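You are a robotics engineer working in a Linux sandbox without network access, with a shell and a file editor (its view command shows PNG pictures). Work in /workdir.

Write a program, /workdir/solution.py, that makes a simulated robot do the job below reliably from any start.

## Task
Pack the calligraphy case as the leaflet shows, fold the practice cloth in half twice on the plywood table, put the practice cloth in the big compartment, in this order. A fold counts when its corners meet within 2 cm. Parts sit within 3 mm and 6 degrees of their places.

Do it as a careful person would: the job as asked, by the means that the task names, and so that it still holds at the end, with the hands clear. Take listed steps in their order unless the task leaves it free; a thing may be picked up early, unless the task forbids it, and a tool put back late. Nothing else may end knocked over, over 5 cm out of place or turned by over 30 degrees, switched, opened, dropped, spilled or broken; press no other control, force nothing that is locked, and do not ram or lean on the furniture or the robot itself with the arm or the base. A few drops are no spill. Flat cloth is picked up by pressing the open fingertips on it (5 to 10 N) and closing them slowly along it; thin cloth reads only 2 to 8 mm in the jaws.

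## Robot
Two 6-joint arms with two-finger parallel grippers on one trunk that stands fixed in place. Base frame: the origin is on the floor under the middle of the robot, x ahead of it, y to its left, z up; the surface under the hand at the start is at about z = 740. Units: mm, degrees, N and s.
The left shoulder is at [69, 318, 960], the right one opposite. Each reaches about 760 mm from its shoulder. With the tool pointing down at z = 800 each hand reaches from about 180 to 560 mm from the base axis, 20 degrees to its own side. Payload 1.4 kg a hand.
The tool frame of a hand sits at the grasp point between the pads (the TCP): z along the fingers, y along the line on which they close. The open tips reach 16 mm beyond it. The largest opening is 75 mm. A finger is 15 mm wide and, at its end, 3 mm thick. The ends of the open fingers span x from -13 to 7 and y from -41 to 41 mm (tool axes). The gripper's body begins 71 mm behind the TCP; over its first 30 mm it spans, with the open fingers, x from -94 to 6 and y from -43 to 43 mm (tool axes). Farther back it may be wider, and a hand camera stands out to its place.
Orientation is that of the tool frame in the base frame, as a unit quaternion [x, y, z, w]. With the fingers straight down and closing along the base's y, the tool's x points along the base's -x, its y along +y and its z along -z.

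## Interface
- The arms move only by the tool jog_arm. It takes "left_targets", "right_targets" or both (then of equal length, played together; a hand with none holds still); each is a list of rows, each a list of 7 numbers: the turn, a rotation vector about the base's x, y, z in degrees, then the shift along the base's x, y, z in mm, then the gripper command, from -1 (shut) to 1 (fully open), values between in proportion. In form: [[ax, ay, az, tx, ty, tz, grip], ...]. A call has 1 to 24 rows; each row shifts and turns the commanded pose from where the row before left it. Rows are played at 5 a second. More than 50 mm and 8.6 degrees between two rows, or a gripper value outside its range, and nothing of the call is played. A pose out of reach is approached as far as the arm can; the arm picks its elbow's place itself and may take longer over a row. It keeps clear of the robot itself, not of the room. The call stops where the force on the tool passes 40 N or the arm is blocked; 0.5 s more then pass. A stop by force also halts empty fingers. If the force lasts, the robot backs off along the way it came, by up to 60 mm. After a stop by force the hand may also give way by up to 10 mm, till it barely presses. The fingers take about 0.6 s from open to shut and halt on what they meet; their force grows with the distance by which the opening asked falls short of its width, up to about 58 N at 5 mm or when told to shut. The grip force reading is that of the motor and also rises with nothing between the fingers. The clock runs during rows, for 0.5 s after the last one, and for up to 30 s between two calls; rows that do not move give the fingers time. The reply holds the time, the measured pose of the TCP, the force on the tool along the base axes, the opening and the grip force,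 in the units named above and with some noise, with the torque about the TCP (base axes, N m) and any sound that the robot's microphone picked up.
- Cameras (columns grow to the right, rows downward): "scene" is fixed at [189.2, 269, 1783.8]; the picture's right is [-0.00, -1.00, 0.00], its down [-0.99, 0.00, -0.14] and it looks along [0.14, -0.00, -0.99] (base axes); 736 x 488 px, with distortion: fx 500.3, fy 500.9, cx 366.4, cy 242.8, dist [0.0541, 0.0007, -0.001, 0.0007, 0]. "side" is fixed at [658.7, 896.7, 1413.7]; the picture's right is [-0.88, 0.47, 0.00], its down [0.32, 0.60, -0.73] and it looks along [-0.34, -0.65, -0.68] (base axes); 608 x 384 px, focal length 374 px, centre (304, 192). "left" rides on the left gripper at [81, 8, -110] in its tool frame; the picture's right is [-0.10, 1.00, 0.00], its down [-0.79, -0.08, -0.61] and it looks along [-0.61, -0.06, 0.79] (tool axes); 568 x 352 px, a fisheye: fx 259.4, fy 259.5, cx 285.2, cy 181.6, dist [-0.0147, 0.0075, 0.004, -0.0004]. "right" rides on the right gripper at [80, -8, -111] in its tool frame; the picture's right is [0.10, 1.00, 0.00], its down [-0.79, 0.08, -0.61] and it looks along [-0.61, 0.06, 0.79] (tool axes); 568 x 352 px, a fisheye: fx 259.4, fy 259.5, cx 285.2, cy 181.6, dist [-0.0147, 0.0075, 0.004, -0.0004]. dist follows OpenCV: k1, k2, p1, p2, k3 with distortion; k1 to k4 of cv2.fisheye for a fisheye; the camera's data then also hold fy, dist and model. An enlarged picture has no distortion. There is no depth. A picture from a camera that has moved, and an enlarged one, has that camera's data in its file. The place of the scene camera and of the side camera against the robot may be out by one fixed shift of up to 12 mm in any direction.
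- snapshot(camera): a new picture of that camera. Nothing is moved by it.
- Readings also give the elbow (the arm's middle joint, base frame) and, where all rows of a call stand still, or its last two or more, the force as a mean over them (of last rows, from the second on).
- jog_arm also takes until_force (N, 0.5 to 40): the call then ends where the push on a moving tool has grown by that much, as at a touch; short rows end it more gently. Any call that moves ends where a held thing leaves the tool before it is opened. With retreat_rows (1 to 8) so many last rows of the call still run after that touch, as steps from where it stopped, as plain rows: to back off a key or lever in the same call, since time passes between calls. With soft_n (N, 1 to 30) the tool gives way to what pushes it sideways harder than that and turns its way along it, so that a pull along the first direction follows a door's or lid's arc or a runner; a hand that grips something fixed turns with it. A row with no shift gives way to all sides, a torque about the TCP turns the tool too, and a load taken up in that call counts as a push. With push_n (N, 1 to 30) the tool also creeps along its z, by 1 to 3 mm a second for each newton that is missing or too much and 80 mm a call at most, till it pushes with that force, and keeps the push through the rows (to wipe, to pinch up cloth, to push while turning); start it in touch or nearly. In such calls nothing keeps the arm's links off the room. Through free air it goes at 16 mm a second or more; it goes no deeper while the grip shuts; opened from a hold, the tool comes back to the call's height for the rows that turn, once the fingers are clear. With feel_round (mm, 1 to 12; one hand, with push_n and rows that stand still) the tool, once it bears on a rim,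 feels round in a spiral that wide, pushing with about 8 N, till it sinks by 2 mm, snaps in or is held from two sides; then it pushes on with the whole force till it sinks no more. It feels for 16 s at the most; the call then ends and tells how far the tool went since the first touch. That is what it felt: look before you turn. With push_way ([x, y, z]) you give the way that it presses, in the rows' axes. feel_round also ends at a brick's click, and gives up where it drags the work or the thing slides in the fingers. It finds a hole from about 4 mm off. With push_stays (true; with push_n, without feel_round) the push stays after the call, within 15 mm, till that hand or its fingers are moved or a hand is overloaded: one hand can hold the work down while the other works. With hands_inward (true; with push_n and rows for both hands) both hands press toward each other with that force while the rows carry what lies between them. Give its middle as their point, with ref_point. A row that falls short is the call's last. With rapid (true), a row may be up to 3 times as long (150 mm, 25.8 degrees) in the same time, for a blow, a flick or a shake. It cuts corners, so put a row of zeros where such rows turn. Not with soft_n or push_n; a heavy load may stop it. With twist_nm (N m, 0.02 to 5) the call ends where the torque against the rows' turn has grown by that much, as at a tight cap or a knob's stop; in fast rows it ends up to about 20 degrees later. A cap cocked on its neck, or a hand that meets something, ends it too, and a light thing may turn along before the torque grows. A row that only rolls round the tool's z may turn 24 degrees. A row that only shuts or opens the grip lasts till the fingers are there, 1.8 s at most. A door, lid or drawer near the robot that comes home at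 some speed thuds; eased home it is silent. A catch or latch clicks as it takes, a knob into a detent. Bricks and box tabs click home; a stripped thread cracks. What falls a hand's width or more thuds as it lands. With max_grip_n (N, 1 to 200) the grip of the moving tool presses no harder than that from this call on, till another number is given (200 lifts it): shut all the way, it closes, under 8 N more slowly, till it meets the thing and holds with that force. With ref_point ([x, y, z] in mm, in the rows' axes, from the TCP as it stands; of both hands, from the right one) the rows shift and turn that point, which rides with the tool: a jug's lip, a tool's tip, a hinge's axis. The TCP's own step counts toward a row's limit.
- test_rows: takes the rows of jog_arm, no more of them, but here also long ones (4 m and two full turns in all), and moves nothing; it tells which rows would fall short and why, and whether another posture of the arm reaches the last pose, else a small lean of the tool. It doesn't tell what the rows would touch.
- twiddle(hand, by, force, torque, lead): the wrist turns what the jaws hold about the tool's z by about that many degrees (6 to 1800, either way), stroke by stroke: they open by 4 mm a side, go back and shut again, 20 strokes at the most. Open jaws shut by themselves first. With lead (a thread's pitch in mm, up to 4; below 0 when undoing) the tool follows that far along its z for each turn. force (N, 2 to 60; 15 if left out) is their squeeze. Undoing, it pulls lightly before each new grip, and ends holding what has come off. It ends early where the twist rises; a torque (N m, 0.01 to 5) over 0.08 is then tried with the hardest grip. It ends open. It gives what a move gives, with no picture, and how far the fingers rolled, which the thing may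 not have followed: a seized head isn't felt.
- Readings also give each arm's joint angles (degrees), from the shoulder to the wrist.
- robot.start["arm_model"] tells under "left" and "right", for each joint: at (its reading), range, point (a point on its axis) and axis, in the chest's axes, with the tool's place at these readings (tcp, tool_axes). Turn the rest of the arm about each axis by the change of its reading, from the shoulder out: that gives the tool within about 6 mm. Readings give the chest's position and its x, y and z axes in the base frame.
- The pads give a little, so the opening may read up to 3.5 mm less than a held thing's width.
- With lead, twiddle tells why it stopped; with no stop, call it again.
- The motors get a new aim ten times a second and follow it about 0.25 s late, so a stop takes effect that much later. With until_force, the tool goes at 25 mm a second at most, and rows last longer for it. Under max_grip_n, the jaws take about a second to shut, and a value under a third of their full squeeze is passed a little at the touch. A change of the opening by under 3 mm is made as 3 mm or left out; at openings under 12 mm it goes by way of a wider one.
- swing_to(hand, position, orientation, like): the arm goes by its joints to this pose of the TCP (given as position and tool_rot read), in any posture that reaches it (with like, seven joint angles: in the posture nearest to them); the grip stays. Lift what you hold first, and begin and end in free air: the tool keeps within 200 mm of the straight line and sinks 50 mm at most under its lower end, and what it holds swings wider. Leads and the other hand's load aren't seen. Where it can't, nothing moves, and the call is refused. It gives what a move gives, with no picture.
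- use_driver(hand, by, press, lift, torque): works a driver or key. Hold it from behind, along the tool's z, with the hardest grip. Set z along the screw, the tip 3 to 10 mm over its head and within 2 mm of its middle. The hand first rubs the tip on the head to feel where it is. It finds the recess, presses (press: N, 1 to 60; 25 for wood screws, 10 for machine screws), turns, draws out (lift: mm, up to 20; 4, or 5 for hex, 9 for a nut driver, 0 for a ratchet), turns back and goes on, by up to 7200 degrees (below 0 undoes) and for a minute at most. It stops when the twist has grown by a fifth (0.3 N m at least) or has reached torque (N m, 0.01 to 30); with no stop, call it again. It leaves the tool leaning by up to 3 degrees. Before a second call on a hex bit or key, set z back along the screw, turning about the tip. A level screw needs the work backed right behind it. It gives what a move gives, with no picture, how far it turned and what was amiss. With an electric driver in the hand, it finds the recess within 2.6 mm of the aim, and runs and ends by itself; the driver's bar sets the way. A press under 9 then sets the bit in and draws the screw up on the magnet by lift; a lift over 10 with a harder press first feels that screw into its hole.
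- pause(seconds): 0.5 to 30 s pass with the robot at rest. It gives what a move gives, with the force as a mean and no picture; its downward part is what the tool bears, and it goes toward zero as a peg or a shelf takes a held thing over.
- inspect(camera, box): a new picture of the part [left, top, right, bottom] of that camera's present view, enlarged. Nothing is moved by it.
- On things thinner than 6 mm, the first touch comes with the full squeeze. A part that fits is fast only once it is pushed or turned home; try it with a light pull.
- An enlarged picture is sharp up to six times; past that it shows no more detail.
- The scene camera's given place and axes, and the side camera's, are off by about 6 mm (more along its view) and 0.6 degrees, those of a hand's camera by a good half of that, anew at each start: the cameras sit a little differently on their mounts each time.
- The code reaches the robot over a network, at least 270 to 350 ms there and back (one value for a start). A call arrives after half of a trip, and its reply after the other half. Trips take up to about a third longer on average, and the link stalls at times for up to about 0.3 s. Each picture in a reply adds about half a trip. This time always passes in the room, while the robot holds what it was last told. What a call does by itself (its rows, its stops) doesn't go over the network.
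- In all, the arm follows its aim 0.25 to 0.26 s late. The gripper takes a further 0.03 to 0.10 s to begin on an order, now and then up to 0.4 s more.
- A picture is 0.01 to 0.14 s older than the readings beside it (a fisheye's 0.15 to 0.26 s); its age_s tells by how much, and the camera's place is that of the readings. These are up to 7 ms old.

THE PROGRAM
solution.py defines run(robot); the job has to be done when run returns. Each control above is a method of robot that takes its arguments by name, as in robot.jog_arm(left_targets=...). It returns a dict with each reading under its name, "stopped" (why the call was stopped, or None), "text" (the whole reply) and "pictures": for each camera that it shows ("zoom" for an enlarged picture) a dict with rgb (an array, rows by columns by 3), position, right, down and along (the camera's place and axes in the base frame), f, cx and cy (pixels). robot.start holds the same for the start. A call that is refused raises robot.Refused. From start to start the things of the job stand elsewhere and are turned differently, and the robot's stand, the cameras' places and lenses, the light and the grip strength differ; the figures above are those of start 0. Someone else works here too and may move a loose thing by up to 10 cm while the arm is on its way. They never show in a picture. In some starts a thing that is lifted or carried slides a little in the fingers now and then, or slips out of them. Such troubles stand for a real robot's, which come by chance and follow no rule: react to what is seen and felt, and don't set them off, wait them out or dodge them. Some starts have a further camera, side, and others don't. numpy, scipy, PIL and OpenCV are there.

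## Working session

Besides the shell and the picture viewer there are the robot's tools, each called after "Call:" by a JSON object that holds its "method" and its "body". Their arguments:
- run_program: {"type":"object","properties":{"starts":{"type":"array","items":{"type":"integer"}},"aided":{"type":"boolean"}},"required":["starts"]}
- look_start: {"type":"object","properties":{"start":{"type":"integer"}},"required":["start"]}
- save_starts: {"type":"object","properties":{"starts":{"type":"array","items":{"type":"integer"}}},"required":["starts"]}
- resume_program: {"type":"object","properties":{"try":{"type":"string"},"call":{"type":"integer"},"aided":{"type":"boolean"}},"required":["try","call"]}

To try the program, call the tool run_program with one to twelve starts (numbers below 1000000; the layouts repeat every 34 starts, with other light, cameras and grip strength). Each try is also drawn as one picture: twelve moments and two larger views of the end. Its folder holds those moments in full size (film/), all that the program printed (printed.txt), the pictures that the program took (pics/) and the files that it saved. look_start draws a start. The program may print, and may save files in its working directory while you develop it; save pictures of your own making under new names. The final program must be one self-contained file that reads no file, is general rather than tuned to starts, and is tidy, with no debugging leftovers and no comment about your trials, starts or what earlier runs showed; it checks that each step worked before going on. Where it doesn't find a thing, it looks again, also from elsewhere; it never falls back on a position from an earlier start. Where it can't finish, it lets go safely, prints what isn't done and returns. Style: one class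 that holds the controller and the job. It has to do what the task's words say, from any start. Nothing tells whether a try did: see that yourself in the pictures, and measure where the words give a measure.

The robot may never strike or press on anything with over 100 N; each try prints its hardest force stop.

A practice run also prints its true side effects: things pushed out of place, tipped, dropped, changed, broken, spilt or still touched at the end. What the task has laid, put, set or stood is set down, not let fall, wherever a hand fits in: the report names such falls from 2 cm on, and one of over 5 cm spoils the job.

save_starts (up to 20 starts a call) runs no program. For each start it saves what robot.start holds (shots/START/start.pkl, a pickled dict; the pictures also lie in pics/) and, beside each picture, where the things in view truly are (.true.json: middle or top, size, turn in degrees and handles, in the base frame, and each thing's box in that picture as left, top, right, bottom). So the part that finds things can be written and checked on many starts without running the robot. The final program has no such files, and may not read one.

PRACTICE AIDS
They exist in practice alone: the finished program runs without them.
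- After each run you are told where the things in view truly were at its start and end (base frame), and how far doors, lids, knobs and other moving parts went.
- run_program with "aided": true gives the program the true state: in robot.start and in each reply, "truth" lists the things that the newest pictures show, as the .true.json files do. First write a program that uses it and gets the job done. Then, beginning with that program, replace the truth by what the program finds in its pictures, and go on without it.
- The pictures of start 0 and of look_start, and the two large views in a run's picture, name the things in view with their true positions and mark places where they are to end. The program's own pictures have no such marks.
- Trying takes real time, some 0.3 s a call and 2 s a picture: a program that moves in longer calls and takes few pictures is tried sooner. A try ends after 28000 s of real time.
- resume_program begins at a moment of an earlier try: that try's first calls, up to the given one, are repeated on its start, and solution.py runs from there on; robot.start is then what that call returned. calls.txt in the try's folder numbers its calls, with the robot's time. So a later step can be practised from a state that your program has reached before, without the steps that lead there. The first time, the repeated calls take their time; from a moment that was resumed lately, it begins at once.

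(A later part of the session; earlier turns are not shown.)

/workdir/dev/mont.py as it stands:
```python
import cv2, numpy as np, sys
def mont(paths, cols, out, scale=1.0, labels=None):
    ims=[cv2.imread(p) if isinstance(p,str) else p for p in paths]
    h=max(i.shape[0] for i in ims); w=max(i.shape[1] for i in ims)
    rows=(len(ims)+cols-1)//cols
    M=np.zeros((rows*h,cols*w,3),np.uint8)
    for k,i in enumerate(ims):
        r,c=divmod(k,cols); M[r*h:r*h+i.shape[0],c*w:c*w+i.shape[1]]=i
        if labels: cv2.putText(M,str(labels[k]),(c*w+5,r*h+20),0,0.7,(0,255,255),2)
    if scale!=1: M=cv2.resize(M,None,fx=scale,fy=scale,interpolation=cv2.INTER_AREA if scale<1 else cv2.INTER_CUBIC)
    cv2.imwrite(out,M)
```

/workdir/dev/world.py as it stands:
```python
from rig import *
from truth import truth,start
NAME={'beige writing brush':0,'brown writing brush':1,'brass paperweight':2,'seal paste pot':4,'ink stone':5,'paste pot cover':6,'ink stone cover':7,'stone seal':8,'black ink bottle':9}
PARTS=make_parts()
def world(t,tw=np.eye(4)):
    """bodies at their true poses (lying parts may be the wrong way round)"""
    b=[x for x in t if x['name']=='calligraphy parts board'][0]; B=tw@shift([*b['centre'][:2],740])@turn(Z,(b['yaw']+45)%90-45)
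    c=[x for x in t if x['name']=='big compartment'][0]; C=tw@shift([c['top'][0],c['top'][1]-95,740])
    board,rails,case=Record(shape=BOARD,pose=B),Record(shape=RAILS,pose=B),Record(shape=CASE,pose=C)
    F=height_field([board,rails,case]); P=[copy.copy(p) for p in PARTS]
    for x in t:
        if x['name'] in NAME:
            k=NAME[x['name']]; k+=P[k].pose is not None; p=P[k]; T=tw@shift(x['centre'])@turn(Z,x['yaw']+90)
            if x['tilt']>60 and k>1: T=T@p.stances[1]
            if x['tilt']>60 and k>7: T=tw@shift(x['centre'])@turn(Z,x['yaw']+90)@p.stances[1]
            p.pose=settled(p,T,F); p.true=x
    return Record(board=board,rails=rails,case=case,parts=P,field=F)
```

```bash
cd /workdir; cat src/50_find.py src/60_parts.py; cat dev/t43.py dev/trace_.py dev/lg.sh
```

```text
    def prepare(self):
        for hand in SIDE:
            self.swing(hand, forward(hand, PARKED * [SIDE[hand], 1, 1, 1, 1, 1]))
        self.survey()
        for hand in ('right', 'left'):
            self.calibrate(hand)
            self.park(hand, 20)

    # ------------------------------------------------------------------------------- finding parts

    def look(self, hand):
        """A picture from a hand, set right by the case and the board, and whether those were seen."""
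        arm, view = self.arms[hand], self.hand_view(hand)
        if arm.held:
            arm.held.pose = self.tool(hand) @ arm.hold
        view.placed = self.localise(hand, view, self.landmarks(), self.bodies())
        if arm.held:
            arm.held.pose = self.tool(hand) @ arm.hold
        return view

    def search(self, part, view, enlarge):
        """Seek a part all over the table in a picture; its pose is None if it is not there."""
        others = self.bodies(part)
        field, blanked = height_field(others), [*others, self.leaflet]
        ranked = sorted((guesses(part, view, spot, part.radius, 3, field, blanked)[0]
                         for spot in colour_spots(part, view, self.table, blanked)),
                        key=lambda guess: -guess.score)
        best, tried = Record(merit=0.65, pose=None), []
        for guess in ranked:
            spot = origin(guess.pose)
            if guess.score > 0.15 and best.merit < 1 and all(norm(spot - old) > 15 for old in tried):
                tried.append(spot)
                close = self.scene_view(spot, 240 + 1.5 * part.radius) if enlarge else view
                best = max(best, recognise(part, close, spot, 12, field, others), key=lambda f: f.merit)
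        part.pose = best.pose

    def survey(self):
        """Find the furniture and the loose parts from above."""
        for hand in SIDE:
            if self.table is not None:
                self.park(hand)
        before = self.case.pose
        whole = self.find_furniture()
        loose = [part for part in self.parts
                 if not part.packed and all(part is not arm.held for arm in self.arms.values())]
        for part in self.parts:
            if part.packed:
                part.pose = self.case.pose @ inverse(before) @ part.pose
        for part in loose:
            part.pose = None
        for part in loose:
            self.search(part, whole, True)

    def seek(self, part):
        """Look for a lost part from above, then through the hands' cameras."""
        self.survey()
        spots = [('left', self.board, (0, 0, 0)), ('right', self.case, (0, -60, 0)),
                 ('left', self.board, (0, -260, 0)), ('right', self.case, (0, 180, 0)),
                 ('left', self.board, (-120, 100, 0)), ('left', self.board, (160, 60, 0))]
        for hand, body, spot in spots:
            if part.pose is None:
                self.take_turn(hand)
                self.travel(hand, self.gaze(hand, apply(body.pose, spot), 170, tilt=-5), 75)
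                self.search(part, self.look(hand), False)
        if part.pose is None:
            raise RuntimeError(f'the {part.name} was not found')

    def inspect_part(self, hand, part):
        """Measure a resting part from close by. False, and no pose, if it is not about there."""
        view, others = self.look(hand), self.bodies(part)
        fit = recognise(part, view, origin(part.pose), 15, height_field(others), others, part.pose)
        if fit.merit < 0.6:
            part.pose = None
        return view

    # -------------------------------------------------------------------------------- planning moves

    def seats(self, part):
        """Every pose in which the part would be packed."""
        base = self.case.pose if part.base is None else squared(part.base.pose, UP)
        packed = [other for other in self.parts if other.packed and other.name == part.name]
        spins = turn(Z, np.arange(0, 360, 360 / (part.symmetry or 12)))
        return np.array([base @ seat @ spin for seat in part.seats for spin in spins
                         if all(norm(origin(base @ seat) - origin(o.pose)) > 20
                                for o in packed if o is not part)])

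    def misfit(self, part, pose):
        """The seat nearest to a pose, how far the pose is beside it at most, and how far above."""
        seats = self.seats(part)
        if not part.symmetry:
            seats = seats[:1] @ turn(Z, heading((inverse(seats[0]) @ pose)[:3, 0]))
        points = part.shape.points[part.shape.points[:, 2] < 12 - part.height / 2 + 0.1]
        off = apply(pose, points) - apply(seats, points)
        k = norm(off).max(1).argmin()
        return Record(seat=seats[k], beside=norm(off[k, :, :2]).max(), above=off[k, :, 2].max())

    def stops(self, part, field):
        """Free, level places where the part can be set down on its way, and what each costs."""
        floors = [(self.case.pose @ shift(COMPARTMENT + (x, y, 0)), 0)
                  for x in (-65, 0, 65) for y in (-35, 0, 40)]
        if len(part.stances) > 1:
            floors += [(self.board.pose @ shift((x, y, BOARD_TOP)), 5)
                       for x, y in ((-110, -60), (-20, -60), (70, -60), (110, 40))]
        poses, costs = [], []
        for floor, cost in floors:
            for number, stance in enumerate(part.stances):
                depth = apply(stance, part.shape.points)[:, 2].min()
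                for yaw in range(0, 360, 30):
                    poses.append(floor @ turn(Z, yaw) @ lift(-depth) @ stance)
                    costs.append(cost + 5 * number)
        poses = np.array(poses)
        free = headroom(widened(field, 8), apply(poses, part.skin[::3])).min(1) > -1
        return poses[free], np.array(costs, float)[free]

    def strain(self, hand, T, spans, field):
        """What it costs to open or close the fingers at tool poses; infinite where it cannot be."""
        tilt = angle_between(T[..., :3, 2], -UP)
        spans = np.broadcast_to(np.ceil(spans), tilt.shape)
        margin, room = np.full(tilt.shape, -1.0), np.full(tilt.shape, -1.0)
        near = (tilt < 66) & (spans < 67)
        margin[near] = np.minimum(self.reach_margin(hand, T[near]),
                                  self.reach_margin(hand, lift(14) @ T[near]))
        for span in np.unique(spans[margin > 2]):
            points, keep_off = hand_points(span, 10)
            chosen = np.argwhere((margin > 2) & (spans == span))
            for chunk in np.array_split(chosen, 1 + len(chosen) // 2000):
                index = tuple(chunk.T)
                room[index] = (headroom(field, apply(T[index], points)) - keep_off).min(1)
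        cost = 0.1 + (tilt / 12) ** 2 + np.maximum(0, 10 - margin) + 2 * np.maximum(0, 2 - room)
        return np.where(room > 0, cost, np.inf)

    def ways_askew(self, part, hand, onward, field):
        """A few ways to take a part that no square grasp suits, with their costs."""
        ways = []
        for grasp, cost in zip(part.grasps, onward):
            T = part.pose @ grasp.pose
            if np.isfinite(cost) and T[2, 2] < -0.5 and abs(T[2, 1]) < 0.5:
                poses, costs = askew(part, grasp)
                costs = costs + cost + self.strain(hand, poses, grasp.width, field)
                ways += [(c, pose, grasp) for c, pose in zip(costs, poses) if np.isfinite(c)]
        found = []
        for cost, pose, grasp in sorted(ways, key=lambda way: way[0]):
            entry = straddled(part, grasp, pose)
            if entry and np.isfinite(self.strain(hand, part.pose @ entry.pose[None], entry.span, field)):
                found.append(Record(cost=cost, hand=hand, grasp=grasp, entry=entry))
            if len(found) == 30:
                break
        return found

    def plan(self, part):
        """The first grasp on the cheapest way to the part's seat, by way of stops where needed."""
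        field = self.obstacles(part)
        stops, tolls = self.stops(part, field)
        seats = lift(part.drop) @ self.seats(part)
        poses = np.concatenate([stops, seats, part.pose[None]])
        holds, spans, prices = (np.array([getattr(grasp, key) for grasp in part.grasps])
                                for key in ('pose', 'span', 'cost'))
        strains = {hand: self.strain(hand, poses[:, None] @ holds, spans, field) + prices
                   for hand in SIDE}
        strains['left'][len(stops):-1] = np.inf
        strains['right'][len(stops):-1] *= np.where(prices < 10, 4, np.inf)
        to_go = np.r_[np.full(len(stops), np.inf), np.zeros(len(seats))]
        for _ in range(4):
            onward = {hand: (strain[:-1] + to_go[:, None]).min(0) for hand, strain in strains.items()}
            totals = np.array([strains[hand] + onward[hand] for hand in SIDE])
            to_go[:len(stops)] = totals[:, :len(stops)].min((0, 2)) + tolls + 25
        ways = [Record(cost=cost, hand=hand, grasp=grasp, entry=grasp)
                for hand, costs in zip(SIDE, totals[:, -1])
                for grasp, cost in zip(part.grasps, costs) if np.isfinite(cost)]
        if len(ways) < 3:
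            for hand in SIDE:
                ways += self.ways_askew(part, hand, onward[hand] + prices + 10, field)
        for way in sorted(ways, key=lambda way: way.cost + 12 * part.missed.count((way.hand, id(way.grasp)))):
            if self.allowed(way.hand, part.pose @ way.entry.pose):
                return Record(**vars(way), source=part.pose, to_go=to_go, stops=len(stops),
                              places=inverse(self.case.pose) @ poses[:-1])
        raise RuntimeError(f'no hand can take the {part.name} where it lies')

    def destination(self, part, plan):
        """The best place for the part as the hand now holds it, and whether that is its seat."""
        places, field = self.case.pose @ plan.places, self.obstacles(part)
        for hold, slack in ((inverse(self.arms[plan.hand].hold), 1.5), (plan.grasp.pose, 0)):
            costs = self.strain(plan.hand, lift(slack) @ places @ hold, plan.grasp.width, field)
            costs[plan.stops:] *= np.inf if plan.hand == 'left' or plan.grasp.cost >= 10 else 4
            costs += np.minimum(plan.to_go, 1000)
            for k in np.argsort(costs)[:np.isfinite(costs).sum()]:
                if self.allowed(plan.hand, places[k] @ hold):
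                    return places[k], k >= plan.stops
        return plan.source, False

    def opening(self, T, width, field):
        """The widest gap, of a few, with which the fingers fit round the part at this tool pose."""
        for extra in (24, 18, 14):
            points, keep_off = hand_points(width, extra + 2)
            if width + extra <= 75 and (headroom(field, apply(lift(1.5) @ T, points)) > keep_off).all():
                return width + extra
        return min(width + 10, 75)

    # -------------------------------------------------------------------------------- handling parts

    def take_turn(self, hand):
        self.park('left' if hand == 'right' else 'right', 20)

    def run_up(self, hand, T, above):
        """A pose about at one above another, from which every joint has some way to go."""
        errors = self.arms[hand].errors
        links, start = true_links(hand, np.array([T, above]), errors)
        way = np.nan_to_num(start - links)
        way = np.where(way < 0, -1, 1) * np.maximum(np.abs(way), (0.6, 0.6, 0.6, 0.8, 0.8, 1.0))
        return true_pose(hand, links + way, errors)

    def measure_hold(self, hand, view, resting=False):
        """Fit the pose of the held part in the hand. False if it is not seen there.

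        A brush's pitch hardly shows, and does not count: it pivots level as it is laid down.
        """
        arm = self.arms[hand]
        part, tool = arm.held, self.tool(hand)
        others, expected, fits = self.bodies(part), tool @ arm.hold, []
        pitches, loose = ((0,), 0.02) if part.drop else ((0, 12, -12), 1)
        for spread, slips in ((0.5, [(0, 0)]), (4, grid(pitches, (0, 1)))):
            for pitch, slide in np.reshape(slips, (2, -1)).T:
                part.pose = tool @ turn(Y, pitch) @ arm.hold
                doubt = doubt_about(part.pose, tool, [0.7, 3 * spread * loose, 0.7, spread, 0.4, spread])
                if resting:
                    floor = doubt_about(part.pose, shift(origin(part.pose)), [99, 99, 99, 99, 99, 0.4])
                    spreads = [1, (2 + spread) * loose, 1.5, 1 + spread, 0.6, 1 + spread]
                    doubt = doubt_about(part.pose, tool, spreads)
                    doubt = np.linalg.inv(np.linalg.inv(doubt) + np.linalg.inv(floor))
                if slide:
                    steps = project(view, origin(part.pose) + np.array([tool[:3, 0], 0 * UP]))
                    way = steps[0] - steps[1]
                    slid = best_slide(view, [part], 24, others, 4) @ way / (way @ way)
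                    part.pose = shift(slid * tool[:3, 0]) @ part.pose
                reaches = [9, 6, 4, 3, 2] if spread > 1 else [5, 3, 2]
                fit = align([view], [part], [unknown(part, doubt, expected)], reaches, others, 3)
                fits.append(Record(edges=fit.share[0] - 0.06 * len(fits[:1]), pose=part.pose))
            if fits[0].edges > 0.8:
                break
        best = max(fits, key=lambda fit: fit.edges)
        part.pose = best.pose if best.edges > 0.4 else expected
        arm.hold = inverse(tool) @ part.pose
        return best.edges > 0.4

    def holds(self, hand, width):
        return width - 5 < self.arms[hand].gap < width + 4

    def pick(self, part, plan):
        """Take up a part. False if it was not as planned, and the hand is empty."""
        hand, grasp, entry = plan.hand, plan.grasp, plan.entry
        arm, field = self.arms[hand], self.obstacles(part)
        self.take_turn(hand)
        if not self.travel(hand, self.raised(hand, part.pose @ entry.pose, HOVER), max(entry.span + 14, 45)):
            part.missed.append((hand, id(grasp)))
            return False
        self.inspect_part(hand, part)
        if part.pose is None:
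            return False
        part.pose = nearest_twin(part, part.pose, plan.source)
        T, change = part.pose @ entry.pose, untwist(inverse(plan.source) @ part.pose)
        if (norm(change[:3]) > 12 or norm(change[3:]) > 10
                or np.isinf(self.strain(hand, lift(0.7) @ T[None], entry.span, field))):
            return False
        gap, outward = self.opening(T, entry.span, field), unit(UP - T[2, 1] * T[:3, 1])
        above = shift(headroom_needed(part, T) * outward) @ T
        if self.reach_margin(hand, above) < 1:
            above = lift(14) @ T
        for _ in range(3):
            self.move({hand: [self.run_up(hand, above, lift(10) @ above), above]}, 6,
                      {hand: gap / 37.5 - 1}, learn=True)
            if norm(origin(self.tool(hand) - above)[:2]) < (gap - entry.span) / 6:
                break
        self.move({hand: T}, 6)
        if self.tool(hand)[2, 3] > T[2, 3] + 1.2:
            self.move({hand: T}, 6)
        if norm(origin(self.tool(hand) - T)) < 5:
            self.set_gap(hand, grasp.width - 1, 3 if entry is grasp else 8)
            self.set_gap(hand, 0, 2)
        rolled = part.shape.polished and (arm.gap > 16.6) != (grasp.width > 17)
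        if rolled or not self.holds(hand, grasp.width):
            if self.holds(hand, grasp.width):
                part.pose = part.pose @ turn(X, 90)
            else:
                part.missed.append((hand, id(grasp)))
            self.release(hand, gap)
            self.inspect_part(hand, part)
            return False
        hold = inverse(self.tool(hand)) @ part.pose
        hold = squared(hold, np.array([0.0, 1, 0]), hold[:3, :3] @ grasp.pose[:3, 1])
        arm.held, arm.hold = part, shift((0, -apply(hold, origin(grasp.pose))[1], 0)) @ hold
        self.measure_hold(hand, self.look(hand), resting=entry is grasp)
        return True

    def release(self, hand, gap):
        """Open the fingers to a gap and lift the hand clear."""
        arm = self.arms[hand]
        if arm.held:
            arm.held.pose = self.tool(hand) @ arm.hold
        arm.grip, arm.held = max(arm.grip, (arm.gap - 4) / 37.5 - 1), None
        self.set_gap(hand, gap, 4)
        here = self.tool(hand)
        self.move({hand: [self.raised(hand, here, height) for height in (12, HOVER + 10)]}, 10)

    def set_down(self, hand, T):
        """Lower the held part onto a floor, with the tool at this pose."""
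        for _ in range(2):
            if not self.move({hand: [self.run_up(hand, lift(7) @ T, lift(17) @ T), lift(7) @ T]}, 7, learn=True):
                return
            if norm(origin(self.tool(hand) - T) - 7 * UP) < 3:
                break
        for depth in (1.5, 3, 5):
            if not self.move({hand: lift(-depth) @ T}, 3) or self.tool(hand)[2, 3] < T[2, 3] + 1:
                return

    def aim(self, hand, part, seat):
        """The turns of shoulder and wrist that put the held part on its pocket's rim, centred.

        Also gives how many mm a degree of each joint moves the part.
        """
        arm = self.arms[hand]
        links = self.links(hand) + np.vstack([np.zeros(6), 0.1 * np.eye(6)])
        poses = inverse(seat) @ true_pose(hand, links, arm.errors) @ arm.hold
        foot = part.height / 2 * UP
        miss = np.c_[apply(poses, -foot) + foot - part.depth * UP,
                     part.radius * poses[:, 1, 0] if part.symmetry else links[:, 5] - links[0, 5]]
        slope, turns, used = (miss[1:] - miss[0]) / 0.1, np.zeros(6), [1, 3, 4, 5]
        turns[used] = np.linalg.solve(slope[used].T, -miss[0])
        return turns, norm(slope)

    def insert(self, hand, part):
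        """Line the held part up over its seat and lower it in. False if it did not go in.

        The joints stick and slip, so the fewer move, the better the aim: the wrist alone lines
        the part up, and the shoulder alone takes it past the rim.
        """
        arm, shoulder_only = self.arms[hand], np.eye(6)[1]
        for _ in range(5):
            seat = self.misfit(part, part.pose).seat
            T = lift(part.depth) @ seat @ inverse(arm.hold)
            if self.reach_margin(hand, T) < 1:
                return False
            links = true_links(hand, T, arm.errors)
            per_mm = shoulder_only * np.degrees(1 / levers(hand, links, origin(arm.hold))[1])
            T = true_pose(hand, links + 6.5 * per_mm, arm.errors)
            path = [self.run_up(hand, T, lift(10) @ T), T]
            for nudge in range(9):
                if not self.move({hand: path}, 5, learn=True):
                    return False
                view = self.look(hand)
                if not view.placed or not self.measure_hold(hand, view):
                    return False
                turns, reach = self.aim(hand, part, seat)
                wrong = np.abs(turns) * reach > (0.8 if part.drop else 0.4) + 0.04 * nudge
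                lost = abs(turns[1] / per_mm[1] + 6.5) > 6
                wrong[1] = False
                if lost or not wrong.any():
                    break
                end = self.links(hand) + turns * wrong
                start = end - np.sign(turns) * wrong * np.maximum(np.abs(turns), 0.6)
                path = true_pose(hand, np.array([start, end]), arm.errors)
            if lost or np.abs(turns * reach)[3:].max() > 1.6:
                continue
            past_rim = true_pose(hand, self.links(hand) + turns * shoulder_only - 2.5 * per_mm, arm.errors)
            if not self.move({hand: [past_rim, lift(part.drop - 2) @ seat @ inverse(arm.hold)]}, 3):
                return False
            self.measure_hold(hand, self.look(hand))
            fit = self.misfit(part, part.pose)
            if fit.above < part.drop + 2.5 and fit.beside < 2.4:
                return True
        return False

    def carry(self, part, plan):
        """Bring the held part to its seat or to a stop on the way, and let go of it there."""
        hand, arm, width = plan.hand, self.arms[plan.hand], plan.grasp.width
        self.move({hand: [self.raised(hand, self.tool(hand), height) for height in (8, HOVER)]}, 8)
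        for _ in range(4):
            if not self.holds(hand, width):
                break
            place, final = self.destination(part, plan)
            hover = self.raised(hand, place @ inverse(arm.hold), HOVER - 10 + final * part.depth)
            if not self.travel(hand, hover):
                continue
            view = self.look(hand)
            if not view.placed:
                self.survey()
                continue
            self.measure_hold(hand, view)
            if self.reach_margin(hand, place @ inverse(arm.hold)) < 1:
                continue
            if not final:
                self.set_down(hand, place @ inverse(arm.hold))
            elif not self.insert(hand, part):
                plan.to_go[plan.stops:] += 40
                self.move({hand: self.raised(hand, self.tool(hand), 20)}, 8)
                continue
            if self.holds(hand, width):
                self.release(hand, self.opening(self.tool(hand), width, self.obstacles(part)))
                part.pose = self.misfit(part, part.pose).seat if final else part.pose
                self.inspect_part(hand, part)
                return
        if self.holds(hand, width):
            raise RuntimeError(f'the {part.name} could not be set down')
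        self.release(hand, 75)
        part.pose = None

    def pack(self, part):
        for _ in range(12):
            if part.pose is None:
                self.seek(part)
            fit = self.misfit(part, part.pose)
            part.packed = fit.beside < 2.8 and fit.above < 2.5
            if part.packed:
                return
            plan = self.plan(part)
            if self.pick(part, plan):
                self.carry(part, plan)
        raise RuntimeError(f'the {part.name} would not go into its place')
from world import *
import pickle
def job_for(k):
    t=truth(k); W=world(t)
    class R: start=start(k)
    j=Job(R); j.case,j.board,j.rails=W.case,W.board,W.rails; j.leaflet.pose=None
    L=[x for x in t if 'leaflet' in x['name']]
    j.obstacles=lambda but=None: widened(height_field([*j.bodies(but),j.trunk]),2)
    for p in j.parts:
        p.pose=j.seats(p)[0]; p.packed=True
    j.C=np.array([x for x in t if x['name']=='practice cloth'][0]['own_corners'])*[1,1,0]+[0,0,741]
    return j
def ang(p,frames):
    return {h[0]:[int(angle_between(T[:3,2],-UP)) for T in p.paths[h]] for h in SIDE} if np.isfinite(p.cost) else ''
if __name__=='__main__':
  seen=set()
  for k in range(34):
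    j=job_for(k); cx,cy=origin(j.case.pose)[:2].round()
    if (cx,cy) in seen: continue
    seen.add((cx,cy)); C0=shift(j.C.mean(0))@turn(Z,-1.4); out=[]
    x0=max(cx-175,215)
    for th,side in((-90,1),(-90,-1),(-75,1),(-75,-1)):
        # side=+1: flaps toward frame +x = -y (toward the case)
        ext=(274*abs(np.cos(np.radians(th)))+171*abs(np.sin(np.radians(th))))/2; ex=(274*abs(np.sin(np.radians(th)))+171*abs(np.cos(np.radians(th))))/2
        H=shift((x0+ex,cy+188+24+ext,741))@turn(Z,th); E=H@shift((-side*85,0,0))
        p=j.duet(draping(C0,E,171,side),274-28)
        F=H@turn(Z,90); q=j.duet([F],171-32)
        out.append(f'{p.cost:.0f}/{q.cost:.0f}')
    print(k,(int(cx),int(cy)),*out,flush=True)
"""dev only: logging of the part handling"""
from rig import *
import rig
def tru(name):
    t=STATE.truth if isinstance(STATE.truth,list) else STATE.truth.get('things',[]) if STATE.truth else []
    key={'beige brush':'beige writing brush','brown brush':'brown writing brush','paperweight':'brass paperweight','paste pot':'seal paste pot','ink stone':'ink stone','pot cover':'paste pot cover','stone cover':'ink stone cover','seal':'stone seal','ink bottle':'black ink bottle'}.get(name)
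    return [(x['centre'],x['yaw'],x['tilt']) for x in t if x['name']==key]
def pose(T): return 'None' if T is None else f'{origin(T).round(1)} yaw {heading(T[:3,0]):.1f} lean {angle_between(T[:3,2],UP):.1f}'
def save(view,bodies,tag,others=(),scale=2):
    os.makedirs('ov',exist_ok=True); cv2.imwrite(f'ov/{STATE.n:04d}_{tag}.jpg',draw(view,[b for b in bodies if b.pose is not None],scale,others),[cv2.IMWRITE_JPEG_QUALITY,88])
def rec(r,part,view,spot,reach,field,others,expected=None):
    log('recognise',part.name,f'merit {r.merit:.2f}',[(round(float(f.edges),2),round(float(f.colour),2)) for f in r.fits[:5]],pose(r.pose),'moved',None if expected is None else (origin(r.pose)-origin(expected)).round(1),'true',tru(part.name))
    if expected is not None: save(view,[part],'rec',others)
after(M,'recognise',rec)
def planned(r,s,part): 
    T=part.pose@r.entry.pose; log('PLAN',part.name,r.hand,'grasp',origin(r.grasp.pose).round(1),'cost',r.grasp.cost,'' if r.entry is r.grasp else 'ASKEW %s'%untwist(inverse(r.grasp.pose)@r.entry.pose).round(),'tool',origin(T).round(),'tilt',round(angle_between(T[:3,2],-UP)),'q',true_links(r.hand,T,s.arms[r.hand].errors).round())
after(Job,'plan',planned)
after(Job,'destination',lambda r,s,part,plan:log('dest',pose(inverse(s.case.pose)@r[0]),r[1]))
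after(Job,'pick',lambda r,s,part,plan:log('PICK',part.name,r,'gap',s.arms[plan.hand].gap))
def pre_hold(s,hand,view,resting=False): return s.arms[hand].hold,time.process_time()
def held(r,p,s,hand,view,resting=False):
    arm=s.arms[hand]; part=arm.held; d=untwist(arm.hold@inverse(p[0])); d[3:]=origin(arm.hold)-origin(p[0])
    txt=''
    if hand=='right' and not resting:
        f=s.misfit(part,part.pose); txt=f'beside {f.beside:.2f} above {f.above:.1f} off {untwist(inverse(f.seat)@part.pose)}'
    log('hold',hand,r,LAST.fit.count,LAST.fit.share,'change',d,txt,'cpu',round(time.process_time()-p[1],2),'true',tru(part.name),'est',pose(part.pose)); save(view,[part,s.case,s.board],'hold',s.bodies(part))
after(Job,'measure_hold',held,pre_hold)
after(Job,'insert',lambda r,s,hand,part:log('INSERT',part.name,r))
def packed(r,s,part):
    f=s.misfit(part,part.pose); log('PACKED',part.name,f'beside {f.beside:.2f} above {f.above:.2f}')
after(Job,'pack',packed)
after(Job,'set_gap',lambda r,s,hand,gap,*a,**k:log('gap',hand,gap,'->',s.arms[hand].gap))
after(Job,'survey',lambda r,s:log('SURVEY',[(p.name,None if p.pose is None else origin(p.pose).round().tolist()) for p in s.parts if not p.packed]))
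def guarded(robot,fn):
    robot=Recorder(robot); job=STATE.job=Job(robot)
    try: fn(job)
    except Exception as e:
        log(traceback.format_exc()); print('FAILED',repr(e)[:200],'at call',STATE.n)
after(Job,'aim',lambda r,s,hand,part,seat:log('aim mm',(r[0]*r[1])[[1,3,4,5]]))
def checkpoint(job,tag):
    d={k:v for k,v in vars(job).items() if k!='robot'}; pickle.dump((d,job.robot.start),open(f'ck_{STATE.n}_{tag}.pkl','wb'))
def restore(job,f):
    d,start=pickle.load(open(f,'rb')); new=make_parts()
    for p,o in zip(new,d['parts']): p.pose,p.packed=o.pose,o.packed
    for k,shape in (('case',CASE),('board',BOARD),('rails',RAILS),('leaflet',LEAFLET),('trunk',TRUNK)): d[k].shape=shape
    d['parts']=new; vars(job).update(d); job.robot.start=start
#!/bin/bash
for d in $(ls -d /workdir/runs/$1_start* | sort -t t -k3 -n); do echo "== ${d##*start}"; grep '##' $d/log.txt | sed 's/^[^#]*## //' | grep -v "${2:-^steep \[\|^f1 pinch\|^f1 hang}" | sed 's/np.int64//g' | cut -c1-150; done
```

```bash
cd /workdir; ls runs | tail -9; ls runs/037_start3 runs/037_start3/pics | head -70 | tr '\n' ' '; dev/lg.sh 037 'sweep\|std\|flat\|drop\|high\|long\|shallow'; cat solution.py; cat dev/m.py dev/ed.py
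```

```text
036_start71
037_start105
037_start139
037_start173
037_start207
037_start241
037_start3
037_start37
037_start71
runs/037_start3: calls.pkl calls.txt film film.png log.txt pics printed.txt solution.py x00_f1aim.png x01_f1aim.png x02_std4.png x03_std5.png x04_std6.png x05_std8.png x06_std_left.png x07_shallow4.png x08_shallow5.png x09_shallow6.png x10_shallow8.png x11_shallow_left.png x12_sweep_left.png x13_high_left.png x14_flat_left.png x15_drop_left.png x16_long_left.png  runs/037_start3/pics: 000_left.json 000_left.png 000_right.json 000_right.png 000_scene.json 000_scene.png 000_side.json 000_side.png 003_scene.json 003_scene.png 004_zoom.json 004_zoom.png 005_zoom.json 005_zoom.png 009_right.json 009_right.png 012_right.json 012_right.png 016_right.json 016_right.png 021_left.json 021_left.png 022_left.json 022_left.png 026_left.json 026_left.png 027_left.json 027_left.png 031_left.json 031_left.png 032_left.json 032_left.png 036_left.json 036_left.png 037_left.json 037_left.png 040_left.json 040_left.png 041_left.json 041_left.png 047_zoom.json 047_zoom.png == 3
c108 end[385,76]/-72 sp[1,1] [15,0,15,0][0,-10,20,-50][10,5,15,-25]
x-3.0(0.60) x0.5(0.36) [2.0, 2.0]
after  hang [134,151,159,146] [[20,-23],[8,-14]]
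== 37
c75 end[385,84]/-72 sp[1,1] [5,0,10,0][0,-10,10,-40][5,0,5,-25]
x-2.0(0.68) x-1.5(0.34) [2.4, 2.2]
after  hang [156,149,158,151] [[16,-1],[20,-1]]
== 71
c147 end[385,82]/-72 sp[1,1] [20,0,25,0][5,0,25,-45][15,10,15,-25]
x-3.0(0.60) x2.5(0.32) [2.0, 2.0]
after  hang [143,157,163,143] [[3,-3],[3,-4]]
== 105
c104 end[385,79]/-72 sp[1,1] [15,0,15,0][0,-10,20,-50][10,5,10,-25]
x-6.0(0.47) x2.5(0.34) x-1.0(0.43) x-1.0(0.31) [2.1, 2.1]
after  hang [151,149,157,150] [[4,-3],[12,-3]]
== 139
c104 end[385,84]/-72 sp[1,1] [15,0,15,0][0,-10,20,-50][5,0,15,-35]
x-4.0(0.49) x1.0(0.30) x-1.5(0.48) x-1.0(0.31) [2.3, 1.9]
after  hang [150,154,161,149] [[4,-5],[15,-5]]
== 173
c80 end[385,71]/-72 sp[1,1] [5,0,10,0][-5,-15,10,-50][5,0,5,-25]
x-6.5(0.60) x-0.5(0.40) x-1.5(0.57) x-0.5(0.42) [2.4, 2.4]
after  hang [152,146,159,154] [[19,-3],[17,-2]]
== 207
c128 end[385,86]/-72 sp[1,1] [20,0,25,0][5,-5,25,-45][5,0,25,-40]
x-1.0(0.57) x0.5(0.41) [1.9, 1.9]
after  hang [146,153,157,144] [[13,-9],[5,-1]]
== 241
c106 end[385,67]/-72 sp[1,1] [15,0,15,0][0,-10,20,-50][5,0,15,-35]
x-2.5(0.73) x3.5(0.36) x-3.5(0.71) x-1.0(0.36) x1.0(0.72) x3.0(0.37) [2.2, 2.2]
after  hang [143,149,158,150] [[3,-6],[11,-5]]
import sys; sys.path.insert(0,'/workdir/dev')
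from lab15 import *
def work(j):
    j.setup(); n=start_number()//34%8; names=list(PATHS)
    j.first((204,238,170,204,204,238,170,204)[n])
    for k in range(7): j.again(names[(n+k)%7],film=k<2)
def run(robot): guard(robot,work,L15)
import sys,glob,os; sys.path.insert(0,'/workdir/dev')
from mont import mont
fs=[f for a in sys.argv[3:] for f in sorted(glob.glob(a))]
mont(fs,int(sys.argv[1]),'/workdir/view/a.png',float(sys.argv[2]),[os.path.basename(f)[:-4] for f in fs])
def sub(f,a,b):
    f='/workdir/src/'+f; s=open(f).read(); assert s.count(a)==1,(f,a,s.count(a)); open(f,'w').write(s.replace(a,b))
def between(f,a,b,new):
    """replace from the start of a up to the start of b"""
    f='/workdir/src/'+f; s=open(f).read(); assert s.count(a)==1,(f,a,s.count(a)); i=s.index(a); j=s.index(b,i+1) if b else len(s); open(f,'w').write(s[:i]+new+s[j:])
```

```bash
cd /workdir; python dev/m.py 3 0.9 'runs/037_start3/x*sweep_left.png' 'runs/037_start207/x*sweep_left.png' 'runs/037_start37/x*sweep_left.png' 'runs/037_start3/x*std8.png' 'runs/037_start207/x*[a-z]8.png' 
```

```text
(no output)
```

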